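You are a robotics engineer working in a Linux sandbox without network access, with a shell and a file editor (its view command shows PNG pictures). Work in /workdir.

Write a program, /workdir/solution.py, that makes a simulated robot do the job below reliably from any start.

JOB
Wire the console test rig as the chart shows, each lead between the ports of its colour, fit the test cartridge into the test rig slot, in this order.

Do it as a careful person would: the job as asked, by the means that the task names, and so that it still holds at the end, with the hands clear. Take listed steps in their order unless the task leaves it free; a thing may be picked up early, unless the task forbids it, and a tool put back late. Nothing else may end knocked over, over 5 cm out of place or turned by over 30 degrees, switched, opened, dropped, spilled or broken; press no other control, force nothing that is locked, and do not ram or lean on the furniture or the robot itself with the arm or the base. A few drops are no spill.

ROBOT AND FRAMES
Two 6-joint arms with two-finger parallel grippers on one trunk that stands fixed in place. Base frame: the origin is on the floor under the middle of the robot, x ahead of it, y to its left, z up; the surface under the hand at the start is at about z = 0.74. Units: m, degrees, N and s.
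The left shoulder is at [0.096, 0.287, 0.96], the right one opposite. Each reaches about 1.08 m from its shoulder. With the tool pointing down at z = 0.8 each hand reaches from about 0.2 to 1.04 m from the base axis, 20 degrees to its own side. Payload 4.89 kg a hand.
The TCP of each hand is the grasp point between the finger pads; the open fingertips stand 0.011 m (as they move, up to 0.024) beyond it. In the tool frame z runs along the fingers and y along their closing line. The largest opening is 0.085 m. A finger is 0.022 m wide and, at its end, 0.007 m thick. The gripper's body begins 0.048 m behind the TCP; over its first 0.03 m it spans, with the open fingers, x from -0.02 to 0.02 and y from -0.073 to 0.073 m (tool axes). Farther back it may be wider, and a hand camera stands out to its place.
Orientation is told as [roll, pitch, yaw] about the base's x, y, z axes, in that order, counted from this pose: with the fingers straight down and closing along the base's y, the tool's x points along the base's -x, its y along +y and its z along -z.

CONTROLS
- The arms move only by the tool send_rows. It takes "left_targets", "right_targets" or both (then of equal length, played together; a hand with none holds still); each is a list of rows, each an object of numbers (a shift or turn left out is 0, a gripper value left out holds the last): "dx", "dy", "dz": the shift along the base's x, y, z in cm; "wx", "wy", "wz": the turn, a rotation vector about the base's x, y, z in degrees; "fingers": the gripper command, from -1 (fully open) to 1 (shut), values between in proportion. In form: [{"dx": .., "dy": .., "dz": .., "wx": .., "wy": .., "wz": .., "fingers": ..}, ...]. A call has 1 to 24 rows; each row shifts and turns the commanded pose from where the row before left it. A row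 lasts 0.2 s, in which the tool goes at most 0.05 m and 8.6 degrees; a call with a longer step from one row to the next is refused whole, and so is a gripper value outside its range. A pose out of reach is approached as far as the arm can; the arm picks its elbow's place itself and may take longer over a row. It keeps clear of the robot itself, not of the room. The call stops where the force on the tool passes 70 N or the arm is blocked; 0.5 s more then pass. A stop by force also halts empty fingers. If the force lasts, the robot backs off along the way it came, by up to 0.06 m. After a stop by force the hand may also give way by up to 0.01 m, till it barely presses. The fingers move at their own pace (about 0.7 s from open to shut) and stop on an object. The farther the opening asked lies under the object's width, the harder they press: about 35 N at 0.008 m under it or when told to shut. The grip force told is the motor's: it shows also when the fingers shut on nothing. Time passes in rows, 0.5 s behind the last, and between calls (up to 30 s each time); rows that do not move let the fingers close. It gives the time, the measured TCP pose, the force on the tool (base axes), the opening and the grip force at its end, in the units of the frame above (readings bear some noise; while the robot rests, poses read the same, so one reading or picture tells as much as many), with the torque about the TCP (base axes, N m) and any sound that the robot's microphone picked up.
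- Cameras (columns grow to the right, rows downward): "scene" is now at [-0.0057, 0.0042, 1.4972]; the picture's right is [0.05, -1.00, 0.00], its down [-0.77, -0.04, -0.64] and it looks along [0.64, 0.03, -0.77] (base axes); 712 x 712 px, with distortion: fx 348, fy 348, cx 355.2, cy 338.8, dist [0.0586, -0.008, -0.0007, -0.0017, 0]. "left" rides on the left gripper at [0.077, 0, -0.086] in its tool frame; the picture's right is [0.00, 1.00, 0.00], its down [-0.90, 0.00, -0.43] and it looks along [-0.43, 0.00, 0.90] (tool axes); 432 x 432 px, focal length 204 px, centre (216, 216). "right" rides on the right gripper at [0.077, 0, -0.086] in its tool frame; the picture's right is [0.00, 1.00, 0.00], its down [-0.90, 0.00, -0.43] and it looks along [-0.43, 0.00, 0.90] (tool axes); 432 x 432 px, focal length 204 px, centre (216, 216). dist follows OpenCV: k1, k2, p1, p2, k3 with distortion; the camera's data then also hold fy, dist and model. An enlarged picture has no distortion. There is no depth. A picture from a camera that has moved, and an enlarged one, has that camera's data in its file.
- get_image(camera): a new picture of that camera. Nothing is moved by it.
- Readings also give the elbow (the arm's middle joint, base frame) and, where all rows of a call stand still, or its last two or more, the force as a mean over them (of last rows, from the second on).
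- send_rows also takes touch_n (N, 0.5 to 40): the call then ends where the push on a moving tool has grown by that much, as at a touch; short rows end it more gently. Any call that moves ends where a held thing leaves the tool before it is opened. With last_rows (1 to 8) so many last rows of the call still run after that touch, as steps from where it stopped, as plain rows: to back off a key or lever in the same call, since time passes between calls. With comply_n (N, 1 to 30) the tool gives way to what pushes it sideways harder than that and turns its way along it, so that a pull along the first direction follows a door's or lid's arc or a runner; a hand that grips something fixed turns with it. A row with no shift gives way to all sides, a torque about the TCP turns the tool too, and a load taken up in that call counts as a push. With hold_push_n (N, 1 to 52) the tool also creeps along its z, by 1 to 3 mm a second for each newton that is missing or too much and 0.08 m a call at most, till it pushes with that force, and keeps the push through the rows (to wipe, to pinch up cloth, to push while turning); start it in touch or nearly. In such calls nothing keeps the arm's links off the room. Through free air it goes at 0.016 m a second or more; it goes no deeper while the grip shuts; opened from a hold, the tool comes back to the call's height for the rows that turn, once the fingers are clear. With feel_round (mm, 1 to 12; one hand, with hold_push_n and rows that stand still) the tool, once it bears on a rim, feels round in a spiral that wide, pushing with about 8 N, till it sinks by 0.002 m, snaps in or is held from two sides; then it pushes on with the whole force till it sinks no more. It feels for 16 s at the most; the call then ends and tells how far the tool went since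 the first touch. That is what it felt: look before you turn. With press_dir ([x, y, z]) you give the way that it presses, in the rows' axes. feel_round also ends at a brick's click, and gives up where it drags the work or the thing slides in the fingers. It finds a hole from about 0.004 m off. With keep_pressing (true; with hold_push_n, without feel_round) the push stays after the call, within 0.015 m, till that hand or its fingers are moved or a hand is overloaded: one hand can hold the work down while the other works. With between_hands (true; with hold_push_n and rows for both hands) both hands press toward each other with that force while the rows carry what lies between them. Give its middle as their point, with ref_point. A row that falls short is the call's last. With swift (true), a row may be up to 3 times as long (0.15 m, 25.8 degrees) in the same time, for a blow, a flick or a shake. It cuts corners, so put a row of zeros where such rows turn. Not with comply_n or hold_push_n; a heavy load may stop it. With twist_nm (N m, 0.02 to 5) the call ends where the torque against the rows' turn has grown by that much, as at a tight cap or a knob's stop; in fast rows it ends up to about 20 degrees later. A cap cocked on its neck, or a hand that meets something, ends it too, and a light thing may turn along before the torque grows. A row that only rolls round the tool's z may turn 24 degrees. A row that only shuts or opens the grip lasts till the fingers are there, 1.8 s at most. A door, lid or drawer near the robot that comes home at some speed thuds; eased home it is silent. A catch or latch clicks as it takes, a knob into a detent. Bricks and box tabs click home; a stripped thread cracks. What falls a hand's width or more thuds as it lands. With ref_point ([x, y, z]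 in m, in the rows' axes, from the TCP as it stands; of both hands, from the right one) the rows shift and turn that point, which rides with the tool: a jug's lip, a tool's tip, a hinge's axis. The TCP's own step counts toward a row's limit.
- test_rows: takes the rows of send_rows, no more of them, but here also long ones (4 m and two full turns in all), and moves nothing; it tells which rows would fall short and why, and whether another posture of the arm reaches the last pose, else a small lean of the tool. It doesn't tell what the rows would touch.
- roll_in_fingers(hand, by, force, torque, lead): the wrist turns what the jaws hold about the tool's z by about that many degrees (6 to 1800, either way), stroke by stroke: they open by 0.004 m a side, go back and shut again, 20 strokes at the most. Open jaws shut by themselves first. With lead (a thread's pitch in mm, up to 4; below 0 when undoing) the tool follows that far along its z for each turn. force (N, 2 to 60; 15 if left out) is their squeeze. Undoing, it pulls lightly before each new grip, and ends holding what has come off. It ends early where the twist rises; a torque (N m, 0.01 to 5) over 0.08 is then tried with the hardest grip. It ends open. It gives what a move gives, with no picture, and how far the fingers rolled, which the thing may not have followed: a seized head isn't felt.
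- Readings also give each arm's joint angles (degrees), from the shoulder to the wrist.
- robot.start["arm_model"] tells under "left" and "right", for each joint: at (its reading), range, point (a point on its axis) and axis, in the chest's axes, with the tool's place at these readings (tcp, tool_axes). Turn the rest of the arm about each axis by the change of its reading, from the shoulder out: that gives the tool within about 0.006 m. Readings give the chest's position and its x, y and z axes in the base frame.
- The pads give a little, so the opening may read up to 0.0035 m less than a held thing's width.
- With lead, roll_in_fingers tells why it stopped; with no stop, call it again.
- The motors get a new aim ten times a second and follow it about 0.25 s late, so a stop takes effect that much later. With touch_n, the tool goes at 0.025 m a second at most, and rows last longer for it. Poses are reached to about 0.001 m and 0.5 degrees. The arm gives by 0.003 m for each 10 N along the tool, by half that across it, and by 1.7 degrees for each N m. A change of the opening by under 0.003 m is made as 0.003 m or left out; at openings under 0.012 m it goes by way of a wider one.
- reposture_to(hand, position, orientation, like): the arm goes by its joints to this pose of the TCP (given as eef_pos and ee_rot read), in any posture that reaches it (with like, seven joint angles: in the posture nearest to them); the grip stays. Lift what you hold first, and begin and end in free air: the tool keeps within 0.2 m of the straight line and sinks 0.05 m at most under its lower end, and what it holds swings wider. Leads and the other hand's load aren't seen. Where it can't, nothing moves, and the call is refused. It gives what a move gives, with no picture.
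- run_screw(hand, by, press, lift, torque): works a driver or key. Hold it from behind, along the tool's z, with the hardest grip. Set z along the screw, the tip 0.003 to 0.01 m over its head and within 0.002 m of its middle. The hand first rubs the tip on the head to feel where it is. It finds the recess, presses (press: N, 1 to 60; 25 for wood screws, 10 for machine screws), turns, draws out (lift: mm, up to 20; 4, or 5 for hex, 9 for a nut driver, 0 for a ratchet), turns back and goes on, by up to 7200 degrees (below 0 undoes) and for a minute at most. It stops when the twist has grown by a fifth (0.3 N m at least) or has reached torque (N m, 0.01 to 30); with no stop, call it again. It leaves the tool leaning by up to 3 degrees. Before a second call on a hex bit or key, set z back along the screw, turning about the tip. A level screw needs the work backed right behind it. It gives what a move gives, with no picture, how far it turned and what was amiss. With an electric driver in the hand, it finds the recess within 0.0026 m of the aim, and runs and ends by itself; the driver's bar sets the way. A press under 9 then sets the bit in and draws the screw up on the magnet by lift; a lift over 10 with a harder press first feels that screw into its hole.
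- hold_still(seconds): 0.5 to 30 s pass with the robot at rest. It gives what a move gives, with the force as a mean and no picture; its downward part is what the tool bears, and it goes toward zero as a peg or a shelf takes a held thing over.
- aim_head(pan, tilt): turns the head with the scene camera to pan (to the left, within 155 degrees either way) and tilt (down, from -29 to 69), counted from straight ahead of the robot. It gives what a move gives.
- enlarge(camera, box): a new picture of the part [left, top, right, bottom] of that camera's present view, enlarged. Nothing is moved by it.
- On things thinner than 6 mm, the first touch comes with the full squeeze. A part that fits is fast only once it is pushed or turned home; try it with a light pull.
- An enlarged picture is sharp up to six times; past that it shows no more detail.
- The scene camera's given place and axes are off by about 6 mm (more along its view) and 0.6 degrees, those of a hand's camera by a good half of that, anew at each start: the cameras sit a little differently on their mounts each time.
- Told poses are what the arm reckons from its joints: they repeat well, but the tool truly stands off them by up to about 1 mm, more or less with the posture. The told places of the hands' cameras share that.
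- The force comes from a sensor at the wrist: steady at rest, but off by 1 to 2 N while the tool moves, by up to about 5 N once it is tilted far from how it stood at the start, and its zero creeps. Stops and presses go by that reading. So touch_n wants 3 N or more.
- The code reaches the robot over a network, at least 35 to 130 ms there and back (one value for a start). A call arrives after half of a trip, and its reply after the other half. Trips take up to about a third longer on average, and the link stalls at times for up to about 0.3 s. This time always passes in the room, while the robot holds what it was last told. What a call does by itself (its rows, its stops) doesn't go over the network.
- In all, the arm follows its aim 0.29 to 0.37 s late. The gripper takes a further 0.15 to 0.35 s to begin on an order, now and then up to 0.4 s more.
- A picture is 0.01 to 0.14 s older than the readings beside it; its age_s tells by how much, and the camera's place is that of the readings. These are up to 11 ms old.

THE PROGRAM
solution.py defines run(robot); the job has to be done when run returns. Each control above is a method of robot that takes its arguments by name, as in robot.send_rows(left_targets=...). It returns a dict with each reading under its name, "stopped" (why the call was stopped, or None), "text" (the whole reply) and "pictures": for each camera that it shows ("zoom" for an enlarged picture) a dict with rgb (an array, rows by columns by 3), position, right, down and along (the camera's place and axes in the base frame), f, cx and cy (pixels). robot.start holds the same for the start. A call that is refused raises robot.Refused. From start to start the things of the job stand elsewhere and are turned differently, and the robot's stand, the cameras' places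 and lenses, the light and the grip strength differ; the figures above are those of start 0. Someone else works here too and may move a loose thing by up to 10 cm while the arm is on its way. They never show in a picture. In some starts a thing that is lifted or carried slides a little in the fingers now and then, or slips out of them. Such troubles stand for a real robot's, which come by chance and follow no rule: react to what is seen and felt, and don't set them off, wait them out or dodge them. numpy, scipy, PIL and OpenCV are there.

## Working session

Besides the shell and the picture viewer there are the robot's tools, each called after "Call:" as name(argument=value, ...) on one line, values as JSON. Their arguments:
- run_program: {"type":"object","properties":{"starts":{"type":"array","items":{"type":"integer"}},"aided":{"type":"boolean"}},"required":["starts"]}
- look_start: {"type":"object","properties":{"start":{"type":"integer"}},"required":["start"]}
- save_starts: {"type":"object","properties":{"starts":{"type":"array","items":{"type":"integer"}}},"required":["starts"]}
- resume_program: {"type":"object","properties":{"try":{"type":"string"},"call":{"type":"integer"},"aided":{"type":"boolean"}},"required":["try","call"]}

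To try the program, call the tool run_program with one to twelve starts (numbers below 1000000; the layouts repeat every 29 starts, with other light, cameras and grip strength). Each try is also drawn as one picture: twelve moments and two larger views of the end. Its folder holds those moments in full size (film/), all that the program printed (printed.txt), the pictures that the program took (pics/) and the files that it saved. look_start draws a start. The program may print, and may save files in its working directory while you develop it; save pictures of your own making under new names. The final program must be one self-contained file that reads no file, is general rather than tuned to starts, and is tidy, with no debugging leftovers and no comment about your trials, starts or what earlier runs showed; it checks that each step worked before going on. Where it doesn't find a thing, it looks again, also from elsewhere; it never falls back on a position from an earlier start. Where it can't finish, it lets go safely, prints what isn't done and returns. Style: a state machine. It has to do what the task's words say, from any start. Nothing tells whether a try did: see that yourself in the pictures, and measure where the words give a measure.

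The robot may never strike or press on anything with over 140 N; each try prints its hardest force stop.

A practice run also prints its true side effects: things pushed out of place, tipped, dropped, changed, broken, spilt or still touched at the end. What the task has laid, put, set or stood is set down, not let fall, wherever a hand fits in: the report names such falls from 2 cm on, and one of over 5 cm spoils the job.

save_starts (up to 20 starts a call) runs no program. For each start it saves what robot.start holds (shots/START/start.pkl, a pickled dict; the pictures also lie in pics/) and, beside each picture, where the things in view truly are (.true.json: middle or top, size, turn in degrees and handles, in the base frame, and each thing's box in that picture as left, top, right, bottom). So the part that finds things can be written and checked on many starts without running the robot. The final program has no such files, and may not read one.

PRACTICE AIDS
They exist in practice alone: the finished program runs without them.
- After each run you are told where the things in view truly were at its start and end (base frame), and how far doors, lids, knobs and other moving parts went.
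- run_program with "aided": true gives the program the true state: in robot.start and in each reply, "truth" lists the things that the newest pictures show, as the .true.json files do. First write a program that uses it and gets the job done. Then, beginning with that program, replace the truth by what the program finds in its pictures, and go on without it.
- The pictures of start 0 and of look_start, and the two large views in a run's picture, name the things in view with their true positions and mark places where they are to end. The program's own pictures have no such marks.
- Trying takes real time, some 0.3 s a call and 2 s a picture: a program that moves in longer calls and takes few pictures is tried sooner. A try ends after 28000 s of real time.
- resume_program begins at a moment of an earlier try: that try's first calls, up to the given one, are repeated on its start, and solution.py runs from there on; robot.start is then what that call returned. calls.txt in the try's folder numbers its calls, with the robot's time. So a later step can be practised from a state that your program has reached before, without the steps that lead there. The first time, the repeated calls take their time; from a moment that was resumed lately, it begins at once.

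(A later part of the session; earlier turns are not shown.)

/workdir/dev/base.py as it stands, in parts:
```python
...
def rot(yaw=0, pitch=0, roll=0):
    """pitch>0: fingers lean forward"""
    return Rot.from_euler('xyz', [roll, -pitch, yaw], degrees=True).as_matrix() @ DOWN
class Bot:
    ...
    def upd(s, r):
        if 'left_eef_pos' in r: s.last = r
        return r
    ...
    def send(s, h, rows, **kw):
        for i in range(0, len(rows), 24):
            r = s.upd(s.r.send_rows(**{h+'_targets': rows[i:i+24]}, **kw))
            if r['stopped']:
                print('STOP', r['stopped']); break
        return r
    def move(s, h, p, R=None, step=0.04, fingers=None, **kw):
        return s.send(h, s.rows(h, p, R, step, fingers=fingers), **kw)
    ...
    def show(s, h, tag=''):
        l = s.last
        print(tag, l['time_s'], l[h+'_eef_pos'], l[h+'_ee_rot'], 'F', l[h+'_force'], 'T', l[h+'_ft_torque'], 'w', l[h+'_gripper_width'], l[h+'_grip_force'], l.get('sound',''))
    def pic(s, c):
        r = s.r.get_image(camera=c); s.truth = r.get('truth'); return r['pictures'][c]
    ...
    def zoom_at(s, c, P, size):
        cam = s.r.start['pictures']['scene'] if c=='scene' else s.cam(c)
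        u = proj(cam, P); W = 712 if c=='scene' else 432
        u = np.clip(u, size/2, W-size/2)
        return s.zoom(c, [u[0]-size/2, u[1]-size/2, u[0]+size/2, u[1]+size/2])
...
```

```bash
cd /workdir; cat > dev/mont.py <<'E'
import sys,glob,cv2,numpy as np,os
def mont(files,out,cols=3,size=432):
    ims=[]
    for f in files:
        im=cv2.imread(f); im=cv2.resize(im,(size,size),interpolation=cv2.INTER_AREA)
        cv2.putText(im,os.path.basename(f)[:-4],(3,15),0,0.5,(0,255,255),1); ims.append(im)
    while len(ims)%cols: ims.append(ims[0]*0)
    cv2.imwrite(out,np.vstack([np.hstack(ims[i:i+cols]) for i in range(0,len(ims),cols)]))
if __name__=='__main__':
    run=sorted(glob.glob(f'runs/{sys.argv[1]}*'))[-1]
    cols=int(sys.argv[2]); size=int(sys.argv[3])
    fs=sorted(glob.glob(run+'/pics/*.png'),key=lambda f:int(os.path.basename(f).split('_')[0]))
    sel=[]
    for a in sys.argv[4:]:
        lo,hi=(map(int,a.split('-')) if '-' in a else (int(a),int(a)))
        sel+=[f for f in fs if lo<=int(os.path.basename(f).split('_')[0])<=hi]
    mont(sel,'tmp/a.png',cols,size); print(run,len(sel))
E
ls runs/005*/pics/*.png | xargs -n1 basename | tr '\n' ' '; python3 dev/mont.py 005 4 432 1-20
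```

```text
000_left.png 000_right.png 000_scene.png 004_left.png 005_zoom.png 007_left.png 008_zoom.png 010_left.png 011_zoom.png 015_left.png 016_zoom.png 018_left.png 019_zoom.png 022_left.png 023_zoom.png 028_right.png 029_zoom.png 032_right.png 033_zoom.png 037_right.png 038_zoom.png 042_right.png 043_zoom.png 044_zoom.png runs/005_start0 10
```

```bash
cd /workdir; python3 dev/mont.py 005 4 432 1-23; cp tmp/a.png tmp/b.png;  python3 dev/mont.py 005 4 432 28-33 38-44
```

```text
runs/005_start0 12
runs/005_start0 8
```

View /workdir/tmp/b.png

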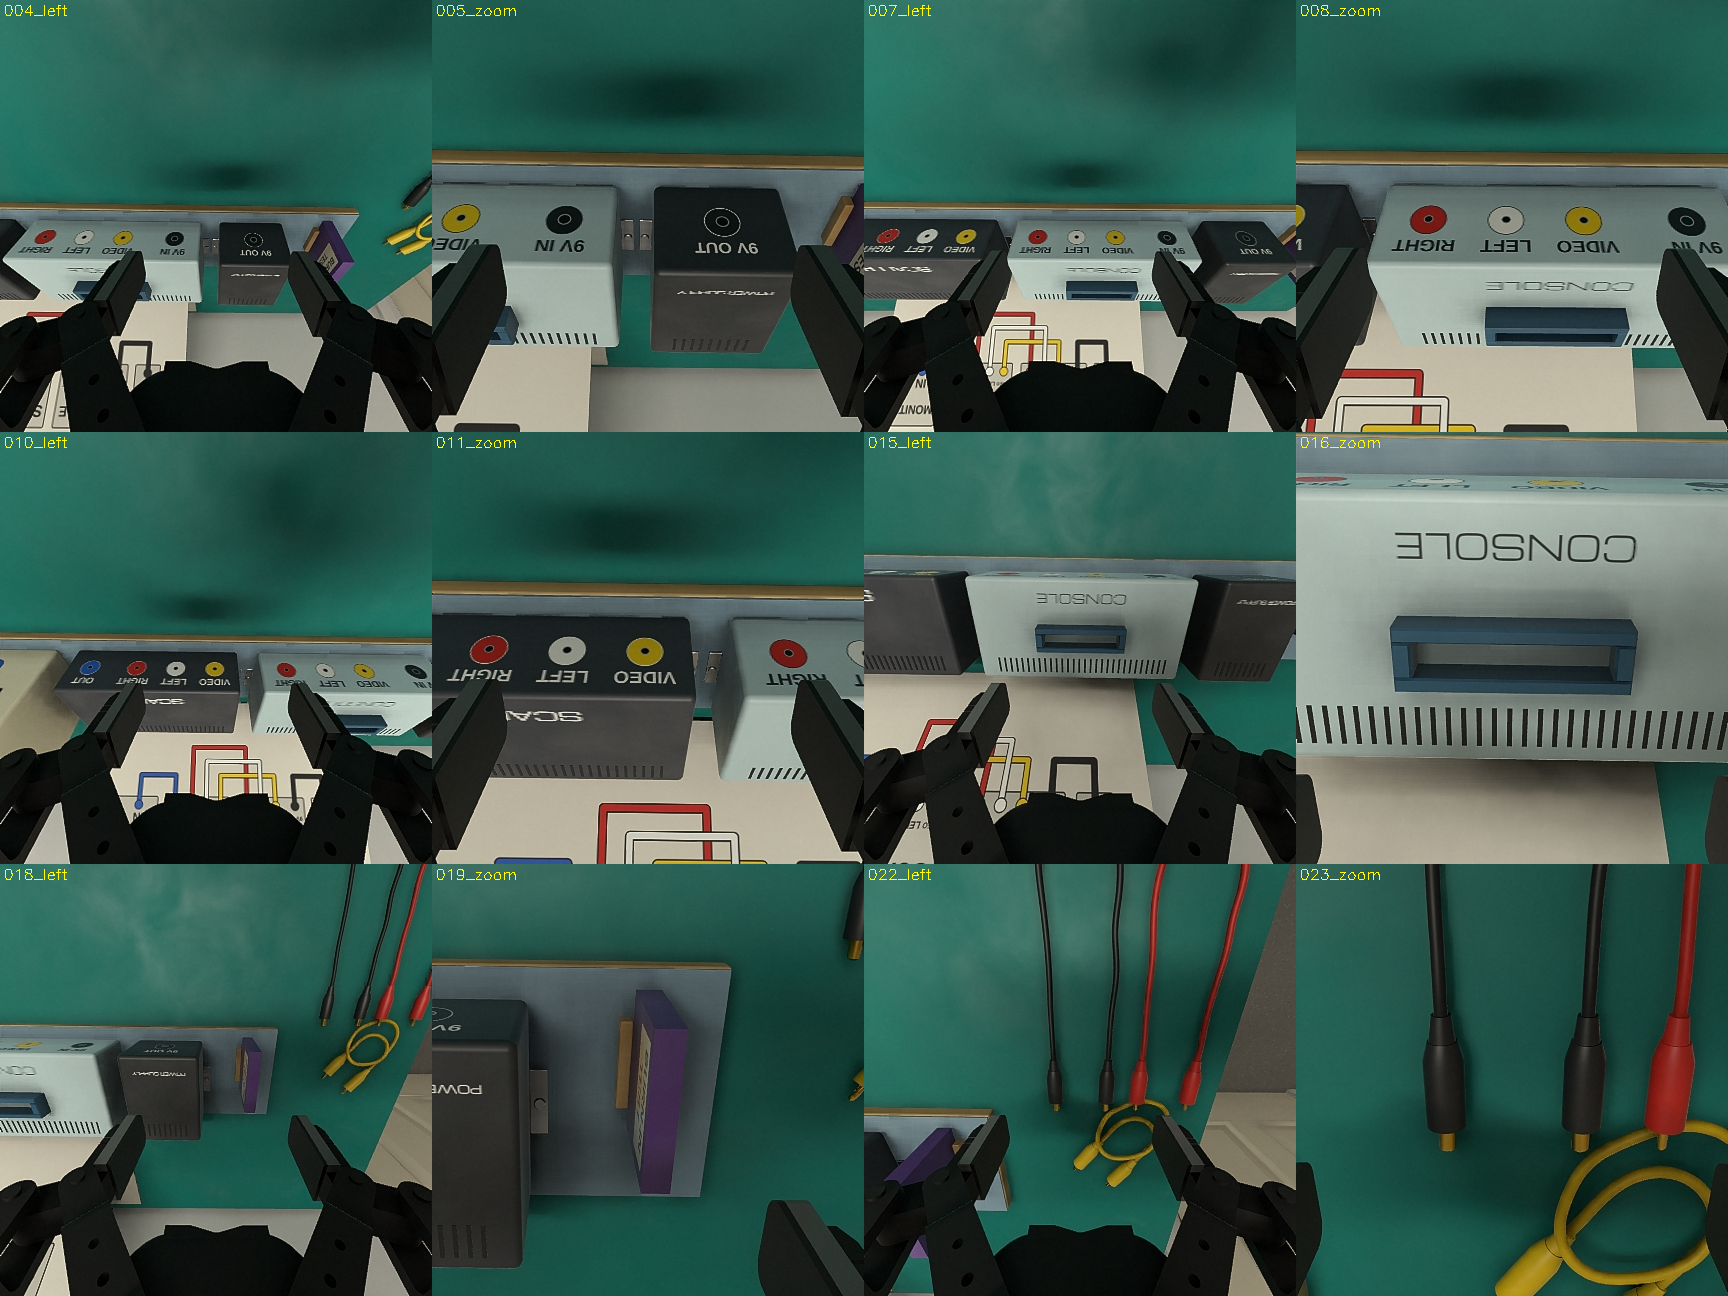

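View /workdir/tmp/a.png

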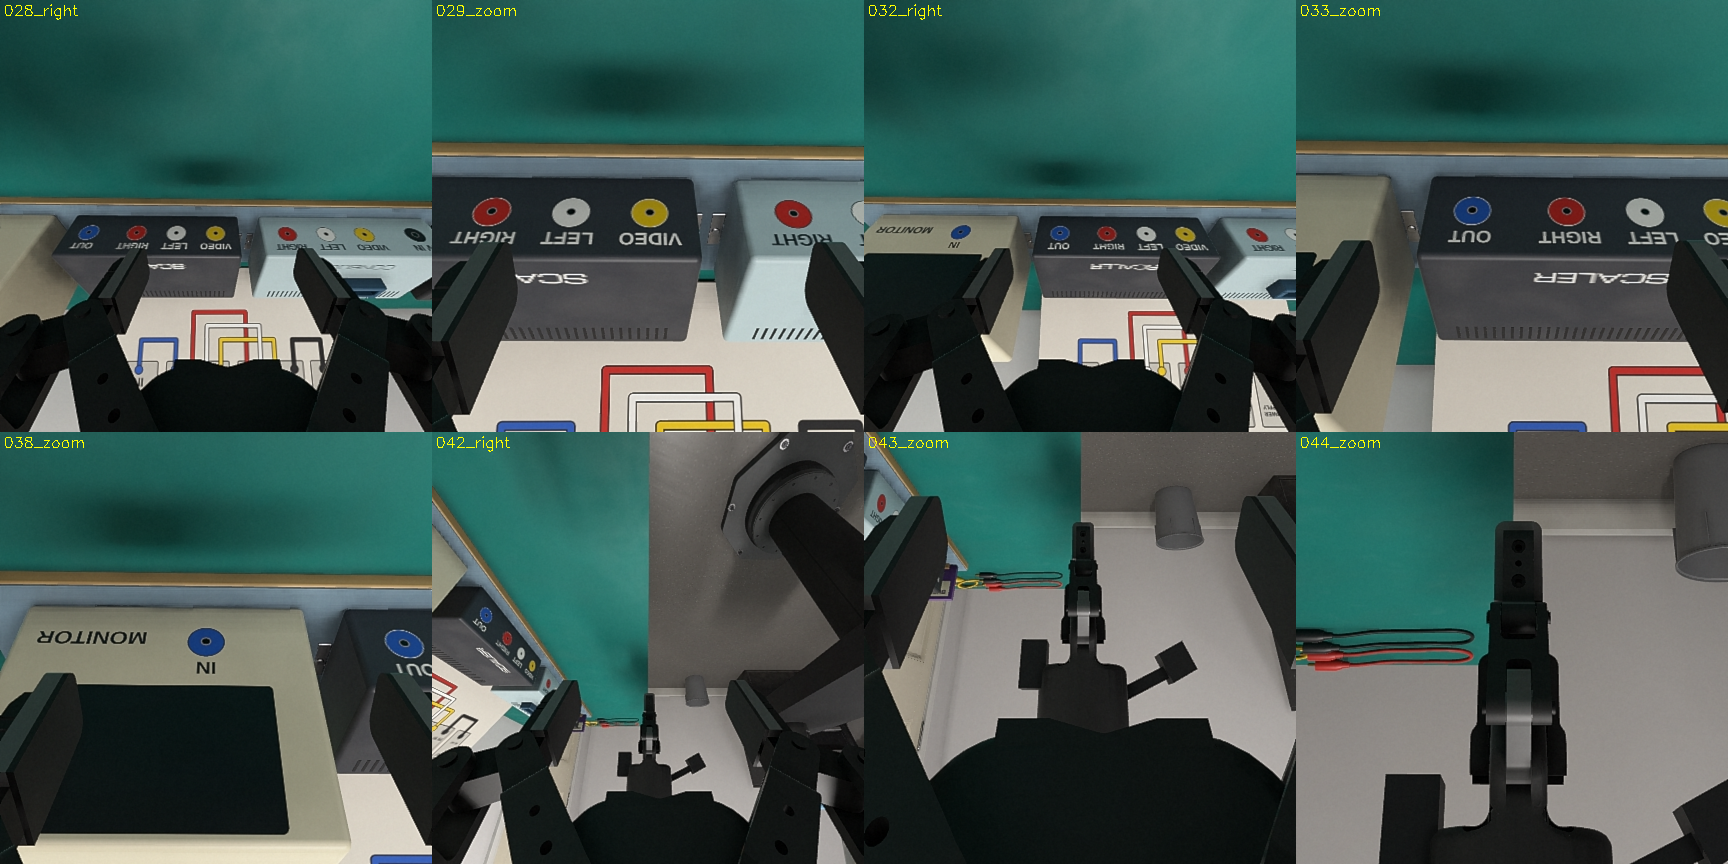

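```bash
cd /workdir; cat > dev/util.py <<'E'
import numpy as np, json, cv2, glob, os
def load(run,n,name=None):
    d=sorted(glob.glob(f'/workdir/runs/{run}*'))[-1]
    f=glob.glob(f'{d}/pics/{n:03d}_{name or "*"}.png')[0]
    j=json.load(open(f[:-4]+'.json'))
    p={k:(np.array(v) if isinstance(v,list) else v) for k,v in j.items()}
    p['rgb']=cv2.imread(f)[...,::-1].copy(); p['file']=f
    return p
def ray(c,u):
    d=c['along']+c['right']*(u[0]-c['cx'])/c['f']+c['down']*(u[1]-c['cy'])/c['f']; return d/np.linalg.norm(d)
def proj(c, P):
    d = np.asarray(P) - c['position']; z = d@c['along']
    return np.stack([c['cx']+c['f']*(d@c['right'])/z, c['cy']+c['f']*(d@c['down'])/z], -1)
def onplane(c,u,axis,val):
    d=ray(c,u); return c['position']+d*(val-c['position'][axis])/d[axis]
def tri(obs):
    A=np.zeros((3,3));b=np.zeros(3)
    for c,u in obs:
        d=ray(c,u);M=np.eye(3)-np.outer(d,d);A+=M;b+=M@c['position']
    return np.linalg.solve(A,b)
def rect(c,o,ex,ey,w,h,res):
    X,Y=np.meshgrid((np.arange(w)-(w-1)/2)*res,(np.arange(h)-(h-1)/2)*res)
    P=np.asarray(o)+X[...,None]*np.asarray(ex)+Y[...,None]*np.asarray(ey)
    u=(proj(c,P)-0.5).astype(np.float32)
    return cv2.remap(c['rgb'],u[...,0],u[...,1],cv2.INTER_CUBIC)
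def save(n,im): cv2.imwrite('/workdir/tmp/'+n+'.png',np.ascontiguousarray(im[...,::-1]))
E
cat > tmp/t.py <<'E'
import sys; sys.path.insert(0,'dev')
from util import *
L=lambda n:load('005',n)
a,b,c=L(5),L(8),L(11)
print('9vin',tri([(a,(132,218)),(b,(391,220))]))
print('cred',tri([(c,(357,221)),(b,(132,218))]))
d,e,f=L(29),L(33),L(38)
print('sred',tri([(d,(60,211)),(e,(270,211))]))
print('sblue',tri([(f,(404,211)),(e,(176,210))]))
ims=[rect(p,[0.781,y,0.785],[0,-1,0],[0,0,-1],600,300,0.0003) for p,y in ((a,.28),(b,.13),(c,0),(d,0),(e,-.12),(f,-.25))]
save('a',np.vstack([np.hstack(ims[:3]),np.hstack(ims[3:])]))
E
python3 tmp/t.py
```

```text
9vin [0.78504129 0.2305897  0.78643127]
cred [0.78377873 0.08041428 0.78665347]
sred [ 0.77946381 -0.08988882  0.784251  ]
sblue [ 0.7784055 -0.1438219  0.7847673]
```

View /workdir/tmp/a.png

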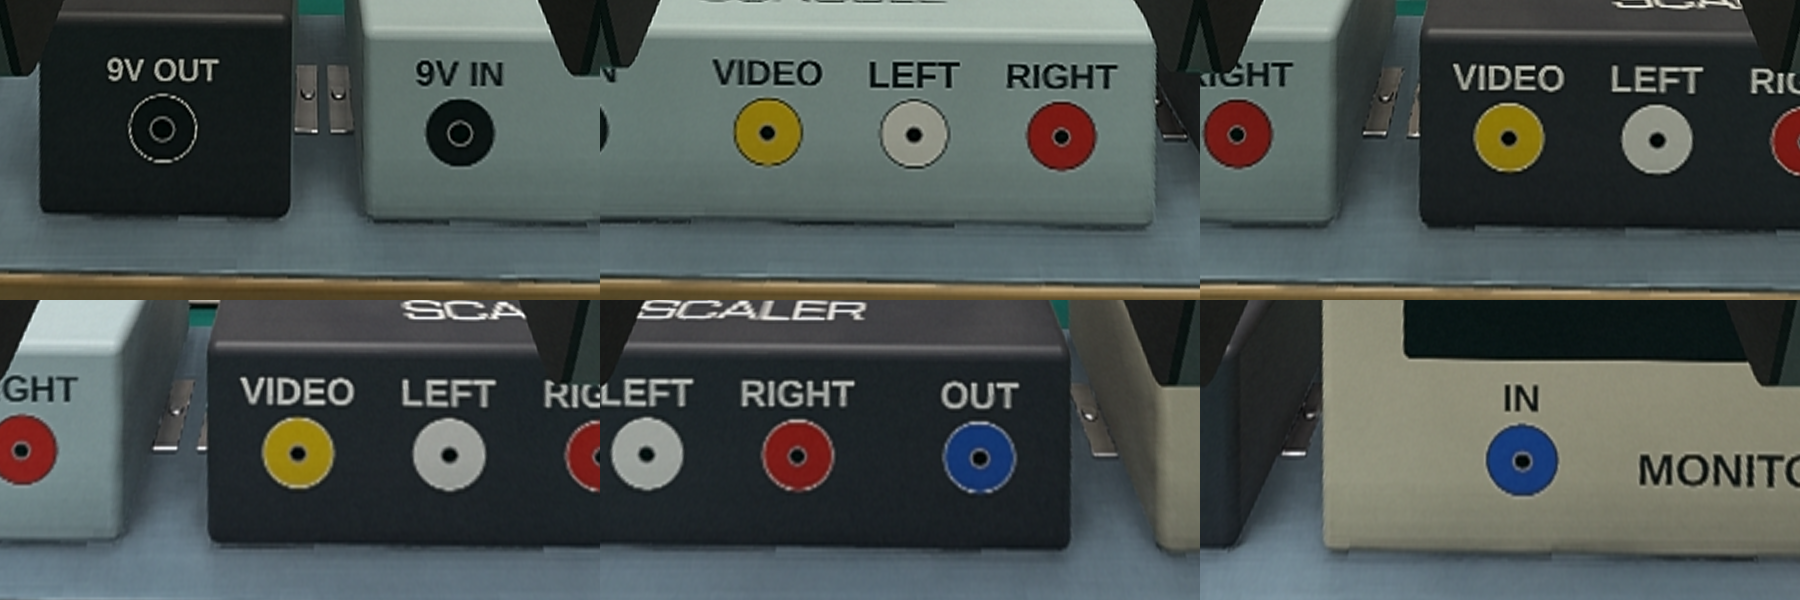

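```bash
cd /workdir; cat > tmp/t.py <<'E'
import sys; sys.path.insert(0,'dev')
from util import *
from scipy.optimize import least_squares, minimize
from scipy.spatial.transform import Rotation as Rot
from scipy import ndimage as ndi
L=lambda n:load('005',n)
Y=np.array([.295,.205,.145,.1,.055,-.025,-.07,-.115,-.17,-.28])
def centre(p,P):
    res=0.00025
    im=rect(p,P,[0,-1,0],[0,0,-1],201,201,res).astype(np.float32)
    im=cv2.GaussianBlur(im,(0,0),1)
    r=np.arange(2,48,1.5); a=np.linspace(0,2*np.pi,48,endpoint=False)
    def cost(c):
        x=100+c[0]+r[:,None]*np.cos(a); y=100+c[1]+r[:,None]*np.sin(a)
        v=np.stack([ndi.map_coordinates(im[...,k],[y,x],order=1) for k in range(3)],-1)
        return ((v[:,:24]-v[:,24:])**2).sum()/((v-v.mean((0,1)))**2).sum()
    best=min(((cost((i,j)),i,j) for i in range(-21,22,3) for j in range(-21,22,3)))
    o=minimize(cost,best[1:],method='Nelder-Mead',options=dict(xatol=0.02,initial_simplex=np.array(best[1:])+np.array([[0,0],[1,0],[0,1.]])))
    Q=P+np.array([0,-o.x[0],-o.x[1]])*res
    return proj(p,Q),o.fun
obs=[]
for h,ns in ((0,(4,5,7,8,10,11)),(1,(28,29,32,33,37,38))):
    for n in ns:
        p=L(n)
        for k,y in enumerate(Y):
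            P=np.array([0.7815+0.017*y,0.025+y,0.784]); u=proj(p,P)
            if 20<u[0]<412:
                u,c=centre(p,P)
                if c<0.15: obs.append((h,p,k,u)); 
                print(n,k,np.round(c,3),end=' | ')
def f(x):
    out=[]
    for h,p,k,u in obs:
        m=x[4+6*h:10+6*h]
        R=np.array([p['right'],p['down'],p['along']]).T
        R2=R@Rot.from_rotvec(m[3:]).as_matrix()
        c=dict(p,position=p['position']+R@m[:3],right=R2[:,0],down=R2[:,1],along=R2[:,2])
        P=np.array([x[0],x[1],x[2]])+Rot.from_euler('z',x[3]).apply([x[26+k],Y[k]+x[16+k],0])
        out+=list((proj(c,P)-u)/p['f']*0.2/0.0002)
    for h in (0,1): out+=list(x[4+6*h:7+6*h]/0.003)+list(x[7+6*h:10+6*h]/0.006)
    out+=list(x[16:26]/0.005)+list(x[26:36]/0.0005)
    return out
o=least_squares(f,np.r_[0.78,0.025,0.784,0,np.zeros(32)],loss='soft_l1',x_scale=0.001)
np.set_printoptions(precision=4,suppress=True)
print();print(o.x[:3],np.degrees(o.x[3]));print(o.x[4:16]);print(Y+o.x[16:26]);print(o.x[26:]);print(np.std(o.fun))
# monitor + block
p=L(43)
for u in ((156,208),(184,208),(156,256),(174,256),(263,256),(292,229),(318,209),(333,236),(307,254),(209,90),(230,90)):
    print(u,onplane(p,u,1,0.05)-[0.55,0.05,0.85])
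p=L(44)
for u in ((199,95),(246,95),(222,89),(90,343),(149,343)):
    print(u,onplane(p,u,1,0.04)-[0.55,0.05,0.85])
p=L(23)
for u in ((143,196),(143,200),(131,225),(131,268),(167,268),(152,287),(145,280),(160,280),(148,150),(153,197),(141,149),(159,149),(368,285),(375,270),(374,150)):
    print(u,onplane(p,u,2,0.746))
E
python3 tmp/t.py
```

```text
4 0 0.13 | 4 1 0.045 | 4 2 0.037 | 4 3 0.018 | 4 4 0.042 | 5 0 0.15 | 5 1 0.032 | 5 2 0.028 | 7 0 0.153 | 7 1 0.061 | 7 2 0.031 | 7 3 0.039 | 7 4 0.031 | 7 5 0.047 | 7 6 0.052 | 7 7 0.095 | 8 1 0.066 | 8 2 0.036 | 8 3 0.035 | 8 4 0.026 | 10 2 0.058 | 10 3 0.033 | 10 4 0.042 | 10 5 0.04 | 10 6 0.045 | 10 7 0.112 | 10 8 0.185 | 11 4 0.049 | 11 5 0.044 | 11 6 0.028 | 11 7 0.084 | 28 1 0.058 | 28 2 0.054 | 28 3 0.039 | 28 4 0.033 | 28 5 0.031 | 28 6 0.033 | 28 7 0.089 | 28 8 0.084 | 29 4 0.041 | 29 5 0.028 | 29 6 0.025 | 29 7 0.057 | 32 4 0.061 | 32 5 0.046 | 32 6 0.026 | 32 7 0.189 | 32 8 0.113 | 32 9 0.058 | 33 6 0.026 | 33 7 0.1 | 33 8 0.097 | 37 6 0.052 | 37 7 0.083 | 37 8 0.082 | 37 9 0.05 | 38 8 0.069 | 38 9 0.031 | 
[0.7831 0.026  0.7866] -0.6049471613235643
[ 0.0028 -0.0004 -0.0009  0.0003 -0.0039 -0.0042 -0.0021  0.0027  0.0006
 -0.0023  0.0036 -0.0022]
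[ 0.2985  0.2066  0.1466  0.1016  0.0564 -0.0267 -0.0717 -0.1168 -0.1707
 -0.2839]
[ 0.0001 -0.     -0.0001 -0.0001  0.0001  0.0001  0.      0.     -0.
 -0.    ]
0.37546836705348974
(156, 208) [ 0.0553 -0.      0.0813]
(184, 208) [ 0.03   -0.      0.0813]
(156, 256) [ 0.0521 -0.      0.1181]
(174, 256) [ 0.0368 -0.      0.1181]
(263, 256) [-0.0391 -0.      0.118 ]
(292, 229) [-0.0659 -0.      0.0979]
(318, 209) [-0.091  -0.      0.0821]
(333, 236) [-0.1011 -0.      0.1032]
(307, 254) [-0.0768 -0.      0.1166]
(209, 90) [ 0.0086 -0.     -0.0312]
(230, 90) [-0.0137 -0.     -0.0312]
(199, 95) [ 0.0091 -0.01   -0.0241]
(246, 95) [-0.0133 -0.01   -0.0241]
(222, 89) [-0.0019 -0.01   -0.0271]
(90, 343) [ 0.0523 -0.01    0.0823]
(149, 343) [ 0.0282 -0.01    0.0823]
(143, 196) [0.7418 0.5105 0.746 ]
(143, 200) [0.7431 0.5104 0.746 ]
(131, 225) [0.7516 0.5063 0.746 ]
(131, 268) [0.7671 0.5052 0.746 ]
(167, 268) [0.7671 0.5167 0.746 ]
(152, 287) [0.7743 0.5116 0.746 ]
(145, 280) [0.7716 0.5095 0.746 ]
(160, 280) [0.7716 0.5143 0.746 ]
(148, 150) [0.7272 0.5128 0.746 ]
(153, 197) [0.7421 0.5135 0.746 ]
(141, 149) [0.7269 0.5108 0.746 ]
(159, 149) [0.7269 0.516  0.746 ]
(368, 285) [0.7737 0.5818 0.746 ]
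(375, 270) [0.768  0.5834 0.746 ]
(374, 150) [0.7273 0.5781 0.746 ]
```

```bash
cd /workdir; cat > dev/e2.py <<'E'
def run(robot):
    b=Bot(robot); h='left'
    b.move('right',[0.5,-0.45,1.1])
    th=10; R=rot(0,th)
    G=np.array([0.749,0.512,0.746])
    off=0.0195
    tcp=lambda G,R: G-R@[0,0,off]
    b.move(h,tcp(G,R)+[0,0,0.05],R,fingers=0.35); b.show(h,'above')
    b.zoom_at(h,G,144)
    b.move(h,tcp(G,R)+[0,0,0.004],R,step=0.01); b.show(h,'down')
    b.zoom_at(h,G,108)
    b.send(h,[dict(fingers=1)]); b.show(h,'shut')
    b.zoom_at(h,G,108)
    b.send(h,[dict(fingers=0.35)]); b.show(h,'open')
    b.move(h,tcp(G,R),R,step=0.01); b.show(h,'down')
    b.send(h,[dict(fingers=1)]); b.show(h,'shut'); print(b.last['text'])
    b.zoom_at(h,G,108)
    G=np.array([0.70,0.49,0.786]); b.move(h,tcp(G,R),R,step=0.02); b.show(h,'lift')
    b.zoom_at(h,G,108)
    b.zoom_at('scene',[0.7,0.45,0.74],140)
    G=np.array([0.70,0.3245,0.786]); b.move(h,tcp(G,R),R,step=0.02); b.show(h,'lat')
    R=rot(-0.6,th)
    G=np.array([0.786-0.023-0.012,0.3245,0.786]); b.move(h,tcp(G,R),R,step=0.02); b.show(h,'front')
    b.zoom_at(h,G+[0.01,0,0],108)
    b.zoom_at('scene',[0.7,0.45,0.74],140)
    b.pic(h)
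    b.move('right',[0.62,0.0,0.95],rot(60,20))
    b.move('right',[0.70,0.17,0.85],rot(70,35)); b.show('right')
    b.pic('right'); b.zoom_at('right',G+[0.015,0,0],72)
E
cat dev/base.py dev/e2.py > solution.py
```

```text
(no output)
```

Call:
run_program(starts=[0])

```text
start 0: the program ran to its end; ended at 27 s after 23 calls; force stops 0; side effects: rig black lead b is still touched; picture: runs/006_start0/film.png
truly, at the start (base frame, m): patch lead middle [0.655, 0.533, 0.743]; power plug middle [0.749, 0.554, 0.746], turned -90.0 degrees; power plug middle [0.749, 0.512, 0.746], turned -90.0 degrees; patch lead middle [0.656, 0.601, 0.743]; phono plug middle [0.748, 0.622, 0.746], turned -90.0 degrees; phono plug middle [0.748, 0.58, 0.746], turned -90.0 degrees; patch lead middle [0.795, 0.581, 0.746]; phono plug middle [0.848, 0.573, 0.746], turned -125.0 degrees; phono plug middle [0.824, 0.539, 0.746], turned -125.0 degrees; patch lead middle [0.583, -0.475, 0.743]; phono plug middle [0.659, -0.417, 0.746], turned -65.0 degrees; phono plug middle [0.677, -0.455, 0.746], turned -65.0 degrees; patch lead middle [0.756, -0.552, 0.743]; monitor plug middle [0.84, -0.502, 0.746], turned -72.0 degrees; monitor plug middle [0.854, -0.542, 0.746], turned -72.0 degrees; test cartridge middle [0.818, 0.417, 0.785], turned -1.0 degrees
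truly, at the end (base frame, m): patch lead middle [0.656, 0.392, 0.755]; power plug middle [0.708, 0.512, 0.746], turned -35.0 degrees; power plug middle [0.75, 0.325, 0.785], turned -91.0 degrees; patch lead middle [0.656, 0.601, 0.743]; phono plug middle [0.748, 0.622, 0.746], turned -90.0 degrees; phono plug middle [0.748, 0.58, 0.746], turned -90.0 degrees; patch lead middle [0.795, 0.581, 0.746]; phono plug middle [0.848, 0.573, 0.746], turned -125.0 degrees; phono plug middle [0.824, 0.539, 0.746], turned -125.0 degrees; test cartridge middle [0.818, 0.417, 0.785], turned -1.0 degrees; test rig slot middle [0.84, 0.155, 0.823], turned -91.0 degrees; console test rig middle [0.831, 0.025, 0.814], turned -91.0 degrees; wiring chart middle [1.024, 0.021, 0.873], turned -90.0 degrees
above 5.6 [0.7452, 0.5122, 0.8152] [0.1, -9.8, -0.1] F [0.2, 0.4, 0.1] T [-0.04, 0.02, -0.01] w 0.028 0.0 
down 7.6 [0.7463, 0.5122, 0.7688] [0.1, -10.0, -0.1] F [0.0, -0.3, 0.1] T [0.04, 0.01, 0.01] w 0.028 0.1 
shut 9.4 [0.7462, 0.5122, 0.7685] [-0.2, -10.1, 0.3] F [-0.2, -0.1, 0.0] T [0.03, -0.03, 0.01] w 0.0125 34.7 
open 11.0 [0.7462, 0.5123, 0.7686] [-0.2, -10.1, 0.3] F [-0.4, -0.2, 0.1] T [0.03, -0.04, 0.01] w 0.028 0.1 
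down 12.0 [0.746, 0.5123, 0.766] [-0.2, -10.0, -0.2] F [-0.2, -0.2, 1.4] T [0.02, 0.02, 0.01] w 0.028 0.0 
shut 13.6 [0.7462, 0.5124, 0.7666] [0.2, -10.1, -0.1] F [-0.7, 1.7, 3.1] T [0.09, -0.05, 0.03] w 0.0125 34.7 
time_s: 13.6
left_eef_pos: [0.7462, 0.5124, 0.7666]
left_ee_rot: [0.2, -10.1, -0.1]
left_force: [-0.7, 1.7, 3.1]
left_mean force: [-0.69, 1.34, 2.93]
left_ft_torque: [0.09, -0.05, 0.03]
left_gripper_width: 0.0125
left_grip_force: 34.7
left_joint angles: [-20.0, 40.8, 0.0, 97.7, 148.0, 86.7, -19.9]
left_elbow: [0.323, 0.509, 1.282]
right_eef_pos: [0.4992, -0.45, 1.0998]
right_ee_rot: [0.0, 0.0, 0.0]
right_force: [0.1, 0.9, 0.7]
right_mean force: [0.07, 0.56, 0.59]
right_ft_torque: [-0.13, 0.0, -0.01]
right_gripper_width: 0.0853
right_grip_force: 0.1
right_joint angles: [-21.6, -9.6, 0.0, 105.1, 95.5, 90.0, -21.6]
right_elbow: [-0.003, -0.3871, 1.379]
left joints allow a turn about the tool's z of: [150.0, -190.0]
chest position: [-0.0001, -0.0, 0.96]
chest axes: [[1.0, 0.0, 0.0001], [0.0, 1.0, 0.0], [-0.0001, 0.0, 1.0]]
head pan, tilt: [3.0, 50.3]
lift 15.4 [0.6962, 0.4893, 0.8048] [0.0, -10.0, -0.2] F [0.2, 0.0, -0.3] T [0.01, 0.02, -0.03] w 0.0125 34.9 
lat 18.3 [0.6959, 0.3249, 0.8041] [-0.3, -10.1, 0.4] F [-0.4, 0.5, -0.4] T [-0.05, -0.05, -0.02] w 0.0125 34.8 
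front 19.7 [0.7477, 0.3244, 0.8055] [0.2, -9.9, -0.7] F [-0.5, 0.0, -0.1] T [0.0, -0.06, -0.02] w 0.0125 34.6 
 26.6 [0.6995, 0.1705, 0.8498] [0.1, -34.7, 70.0] F [0.4, -1.3, -1.4] T [0.27, -0.07, 0.08] w 0.0853 0.1
```

```bash
cd /workdir; python3 dev/mont.py 006 4 432 1-100; cat runs/006*/printed.txt | cut -c1-200; cat runs/006*/calls.txt | tr '\n' ';'
```

```text
runs/006_start0 11
above 5.6 [0.7452, 0.5122, 0.8152] [0.1, -9.8, -0.1] F [0.2, 0.4, 0.1] T [-0.04, 0.02, -0.01] w 0.028 0.0 
down 7.6 [0.7463, 0.5122, 0.7688] [0.1, -10.0, -0.1] F [0.0, -0.3, 0.1] T [0.04, 0.01, 0.01] w 0.028 0.1 
shut 9.4 [0.7462, 0.5122, 0.7685] [-0.2, -10.1, 0.3] F [-0.2, -0.1, 0.0] T [0.03, -0.03, 0.01] w 0.0125 34.7 
open 11.0 [0.7462, 0.5123, 0.7686] [-0.2, -10.1, 0.3] F [-0.4, -0.2, 0.1] T [0.03, -0.04, 0.01] w 0.028 0.1 
down 12.0 [0.746, 0.5123, 0.766] [-0.2, -10.0, -0.2] F [-0.2, -0.2, 1.4] T [0.02, 0.02, 0.01] w 0.028 0.0 
shut 13.6 [0.7462, 0.5124, 0.7666] [0.2, -10.1, -0.1] F [-0.7, 1.7, 3.1] T [0.09, -0.05, 0.03] w 0.0125 34.7 
time_s: 13.6
left_eef_pos: [0.7462, 0.5124, 0.7666]
left_ee_rot: [0.2, -10.1, -0.1]
left_force: [-0.7, 1.7, 3.1]
left_mean force: [-0.69, 1.34, 2.93]
left_ft_torque: [0.09, -0.05, 0.03]
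left_gripper_width: 0.0125
left_grip_force: 34.7
left_joint angles: [-20.0, 40.8, 0.0, 97.7, 148.0, 86.7, -19.9]
left_elbow: [0.323, 0.509, 1.282]
right_eef_pos: [0.4992, -0.45, 1.0998]
right_ee_rot: [0.0, 0.0, 0.0]
right_force: [0.1, 0.9, 0.7]
right_mean force: [0.07, 0.56, 0.59]
right_ft_torque: [-0.13, 0.0, -0.01]
right_gripper_width: 0.0853
right_grip_force: 0.1
right_joint angles: [-21.6, -9.6, 0.0, 105.1, 95.5, 90.0, -21.6]
right_elbow: [-0.003, -0.3871, 1.379]
left joints allow a turn about the tool's z of: [150.0, -190.0]
chest position: [-0.0001, -0.0, 0.96]
chest axes: [[1.0, 0.0, 0.0001], [0.0, 1.0, 0.0], [-0.0001, 0.0, 1.0]]
head pan, tilt: [3.0, 50.3]
lift 15.4 [0.6962, 0.4893, 0.8048] [0.0, -10.0, -0.2] F [0.2, 0.0, -0.3] T [0.01, 0.02, -0.03] w 0.0125 34.9 
lat 18.3 [0.6959, 0.3249, 0.8041] [-0.3, -10.1, 0.4] F [-0.4, 0.5, -0.4] T [-0.05, -0.05, -0.02] w 0.0125 34.8 
front 19.7 [0.7477, 0.3244, 0.8055] [0.2, -9.9, -0.7] F [-0.5, 0.0, -0.1] T [0.0, -0.06, -0.02] w 0.0125 34.6 
 26.6 [0.6995, 0.1705, 0.8498] [0.1, -34.7, 70.0] F [0.4, -1.3, -1.4] T [0.27, -0.07, 0.08] w 0.0853 0.1 
1 2.6 s send_rows;2 5.6 s send_rows;3 5.8 s enlarge;4 7.6 s send_rows;5 7.7 s enlarge;6 9.4 s send_rows;7 9.6 s enlarge;8 11.0 s send_rows;9 12.0 s send_rows;10 13.6 s send_rows;11 13.8 s enlarge;12 15.4 s send_rows;13 15.6 s enlarge;14 15.7 s enlarge;15 18.3 s send_rows;16 19.7 s send_rows;17 19.9 s enlarge;18 20.0 s enlarge;19 20.2 s get_image;20 24.6 s send_rows;21 26.6 s send_rows;22 26.7 s get_image;23 26.9 s enlarge;
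```

View /workdir/tmp/a.png

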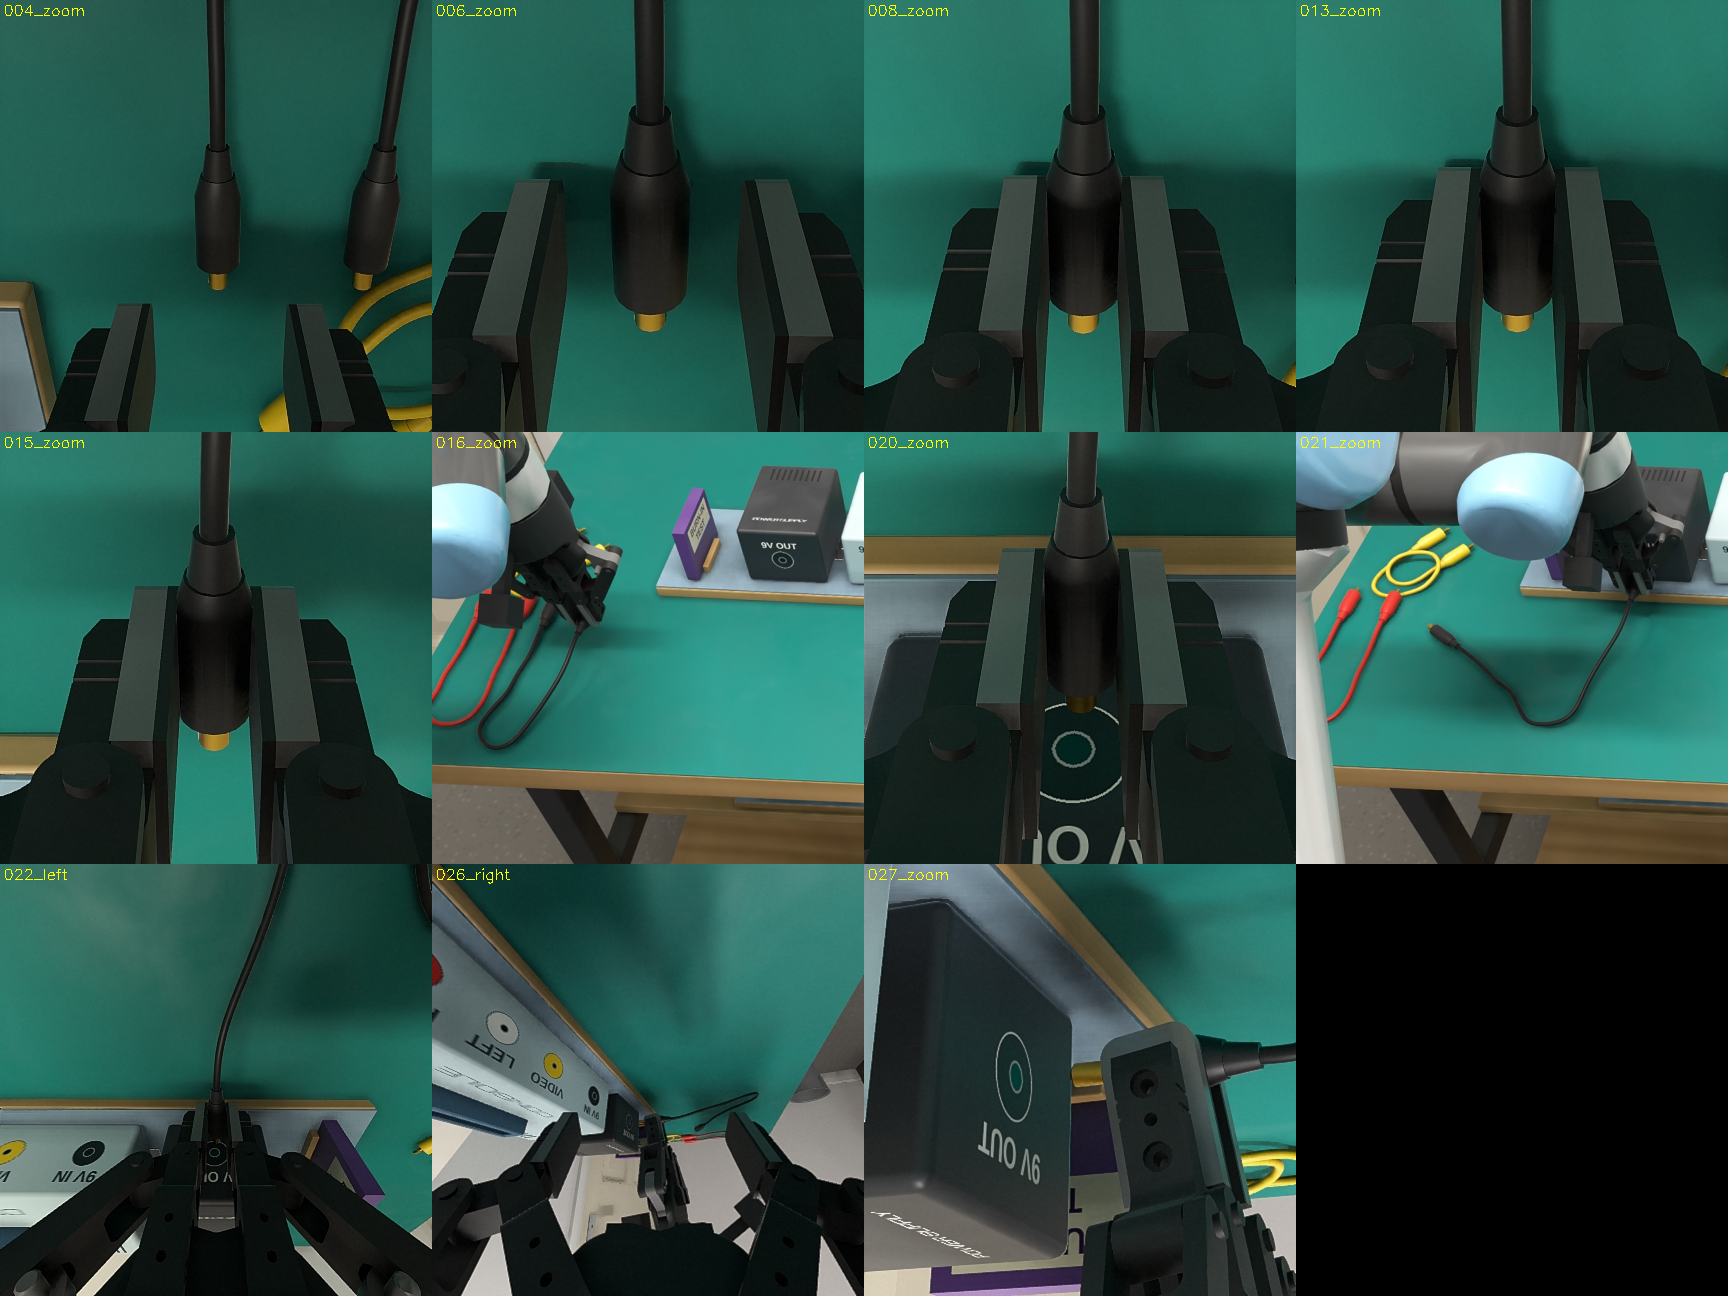

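```bash
cd /workdir; cat > dev/e3.py <<'E'
def run(robot):
    b=Bot(robot); h='left'
    b.upd(robot.hold_still(seconds=0.5))
    R=rot(-0.6,10); off=0.0195
    tcp=lambda G,R: G-R@[0,0,off]
    for dy,dz in ((0.006,0),(0.003,0),(0.002,0),(0.001,0),(0,0)):
        G=np.array([0.786-0.023-0.003,0.3231+dy,0.786+dz]); b.move(h,tcp(G,R),R,step=0.02); b.show(h,f'front {dy} {dz}')
        r=b.send(h,[dict(dx=0.15)]*12,touch_n=4); b.show(h,'  touch')
        if dy in (0.006,0.002,0): b.zoom_at('right',G+[0.015,0,0],72)
        if r['left_eef_pos'][0]>0.7640: break
    for i in range(5):
        r=b.send(h,[dict(dx=0.2),{},{}]); b.show(h,'  push'); print([k for k in r if 'sound' in k], r['text'][:60].replace('\n','|'))
        if r['left_force'][0]<-35: break
    b.zoom_at('right',G+[0.015,0,0],72); b.zoom_at(h,G+[0.01,0,0],108)
    print(r['text'])
E
cat dev/base.py dev/e3.py > solution.py
```

```text
(no output)
```

Call:
resume_program(try="runs/006_start0", call=23, aided=true)

```text
start 0: the program ran to its end; ended at 51 s after 21 calls; force stops 0; side effects: rig black lead b is still touched; picture: runs/007_start0/film.png
truly, at the start (base frame, m): patch lead middle [0.655, 0.533, 0.743]; power plug middle [0.749, 0.554, 0.746], turned -90.0 degrees; power plug middle [0.749, 0.512, 0.746], turned -90.0 degrees; patch lead middle [0.656, 0.601, 0.743]; phono plug middle [0.748, 0.622, 0.746], turned -90.0 degrees; phono plug middle [0.748, 0.58, 0.746], turned -90.0 degrees; patch lead middle [0.795, 0.581, 0.746]; phono plug middle [0.848, 0.573, 0.746], turned -125.0 degrees; phono plug middle [0.824, 0.539, 0.746], turned -125.0 degrees; patch lead middle [0.583, -0.475, 0.743]; phono plug middle [0.659, -0.417, 0.746], turned -65.0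 degrees; phono plug middle [0.677, -0.455, 0.746], turned -65.0 degrees; patch lead middle [0.756, -0.552, 0.743]; monitor plug middle [0.84, -0.502, 0.746], turned -72.0 degrees; monitor plug middle [0.854, -0.542, 0.746], turned -72.0 degrees; test cartridge middle [0.818, 0.417, 0.785], turned -1.0 degrees
truly, at the end (base frame, m): patch lead middle [0.671, 0.384, 0.755]; power plug middle [0.708, 0.51, 0.746], turned -29.0 degrees; power plug middle [0.773, 0.323, 0.784], turned -91.0 degrees; patch lead middle [0.656, 0.601, 0.743]; phono plug middle [0.748, 0.622, 0.746], turned -90.0 degrees; phono plug middle [0.748, 0.58, 0.746], turned -90.0 degrees; patch lead middle [0.795, 0.581, 0.746]; phono plug middle [0.848, 0.573, 0.746], turned -125.0 degrees; phono plug middle [0.824, 0.539, 0.746], turned -125.0 degrees; test cartridge middle [0.818, 0.417, 0.785], turned -1.0 degrees; test rig slot middle [0.84, 0.155, 0.823], turned -91.0 degrees; console test rig middle [0.831, 0.025, 0.814], turned -91.0 degrees; wiring chart middle [1.024, 0.021, 0.873], turned -90.0 degrees
1, -10.4, -0.4] F [0.1, 0.0, -0.2] T [0.03, 0.02, -0.01] w 0.0125 33.8 
STOP stopped in row 5 (left hand): the force on the tool changed by as much as was asked; the commanded pose now lies on the row's line, as far along as the tool got
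  touch 39.9 [0.7613, 0.3261, 0.806] [0.1, -10.3, -0.4] F [-1.3, -0.2, -0.5] T [0.06, -0.04, 0.0] w 0.0125 34.6 
front 0 0 41.0 [0.7563, 0.3225, 0.8048] [0.0, -9.8, -0.4] F [0.0, 0.1, -0.1] T [0.01, 0.0, -0.01] w 0.0125 35.2 
STOP stopped in row 7 (left hand): the force on the tool changed by as much as was asked; the commanded pose now lies on the row's line, as far along as the tool got
  touch 43.0 [0.7632, 0.3228, 0.8049] [0.0, -9.8, -0.4] F [-1.1, 0.2, 0.1] T [-0.06, 0.05, -0.03] w 0.0125 34.5 
  push 44.6 [0.7637, 0.3225, 0.805] [0.0, -9.6, -0.4] F [-4.8, 0.2, 0.7] T [-0.04, 0.12, -0.03] w 0.0125 35.0 
[] time_s: 44.6|left_eef_pos: [0.7637, 0.3225, 0.805]|left_ee_r
  push 46.0 [0.765, 0.3227, 0.805] [0.0, -9.6, -0.5] F [-6.8, -0.1, 1.0] T [-0.02, 0.13, -0.01] w 0.0125 35.0 
[] time_s: 46.0|left_eef_pos: [0.765, 0.3227, 0.805]|left_ee_ro
  push 47.4 [0.7663, 0.3226, 0.8051] [0.0, -9.4, -0.5] F [-11.2, -0.1, 1.8] T [0.02, 0.17, -0.02] w 0.0125 35.2 
[] time_s: 47.4|left_eef_pos: [0.7663, 0.3226, 0.8051]|left_ee_
  push 48.8 [0.767, 0.3226, 0.8049] [0.0, -9.2, -0.5] F [-14.5, 0.2, 2.6] T [-0.01, 0.22, -0.01] w 0.0125 34.9 
[] time_s: 48.8|left_eef_pos: [0.767, 0.3226, 0.8049]|left_ee_r
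  push 50.2 [0.7706, 0.3224, 0.8049] [0.0, -9.5, -0.5] F [-7.8, -0.1, 1.3] T [-0.04, 0.13, -0.03] w 0.0125 34.7 
[] time_s: 50.2|left_eef_pos: [0.7706, 0.3224, 0.8049]|left_ee_
time_s: 50.2
left_eef_pos: [0.7706, 0.3224, 0.8049]
left_ee_rot: [0.0, -9.5, -0.5]
left_force: [-7.8, -0.1, 1.3]
left_mean force: [-8.89, -0.28, 1.58]
left_ft_torque: [-0.04, 0.13, -0.03]
left_gripper_width: 0.0125
left_grip_force: 34.7
left_joint angles: [-3.2, 39.8, 0.0, 91.6, 140.9, 89.4, -3.6]
left_elbow: [0.3321, 0.4281, 1.287]
right_eef_pos: [0.7, 0.1704, 0.8497]
right_ee_rot: [0.1, -34.9, 70.0]
right_force: [-0.1, -0.8, -0.8]
right_mean force: [-0.14, -0.72, -0.9]
right_ft_torque: [0.14, -0.1, 0.03]
right_gripper_width: 0.0853
right_grip_force: 0.0
right_joint angles: [27.5, 50.8, 0.0, 74.4, 152.4, 67.3, -36.9]
right_elbow: [0.3492, -0.2619, 1.229]
left joints allow a turn about the tool's z of: [170.0, -170.0]
chest position: [-0.0002, -0.0, 0.96]
chest axes: [[1.0, 0.0, 0.0002], [0.0, 1.0, 0.0], [-0.0002, 0.0, 1.0]]
head pan, tilt: [3.0, 50.3]
heard: snap
```

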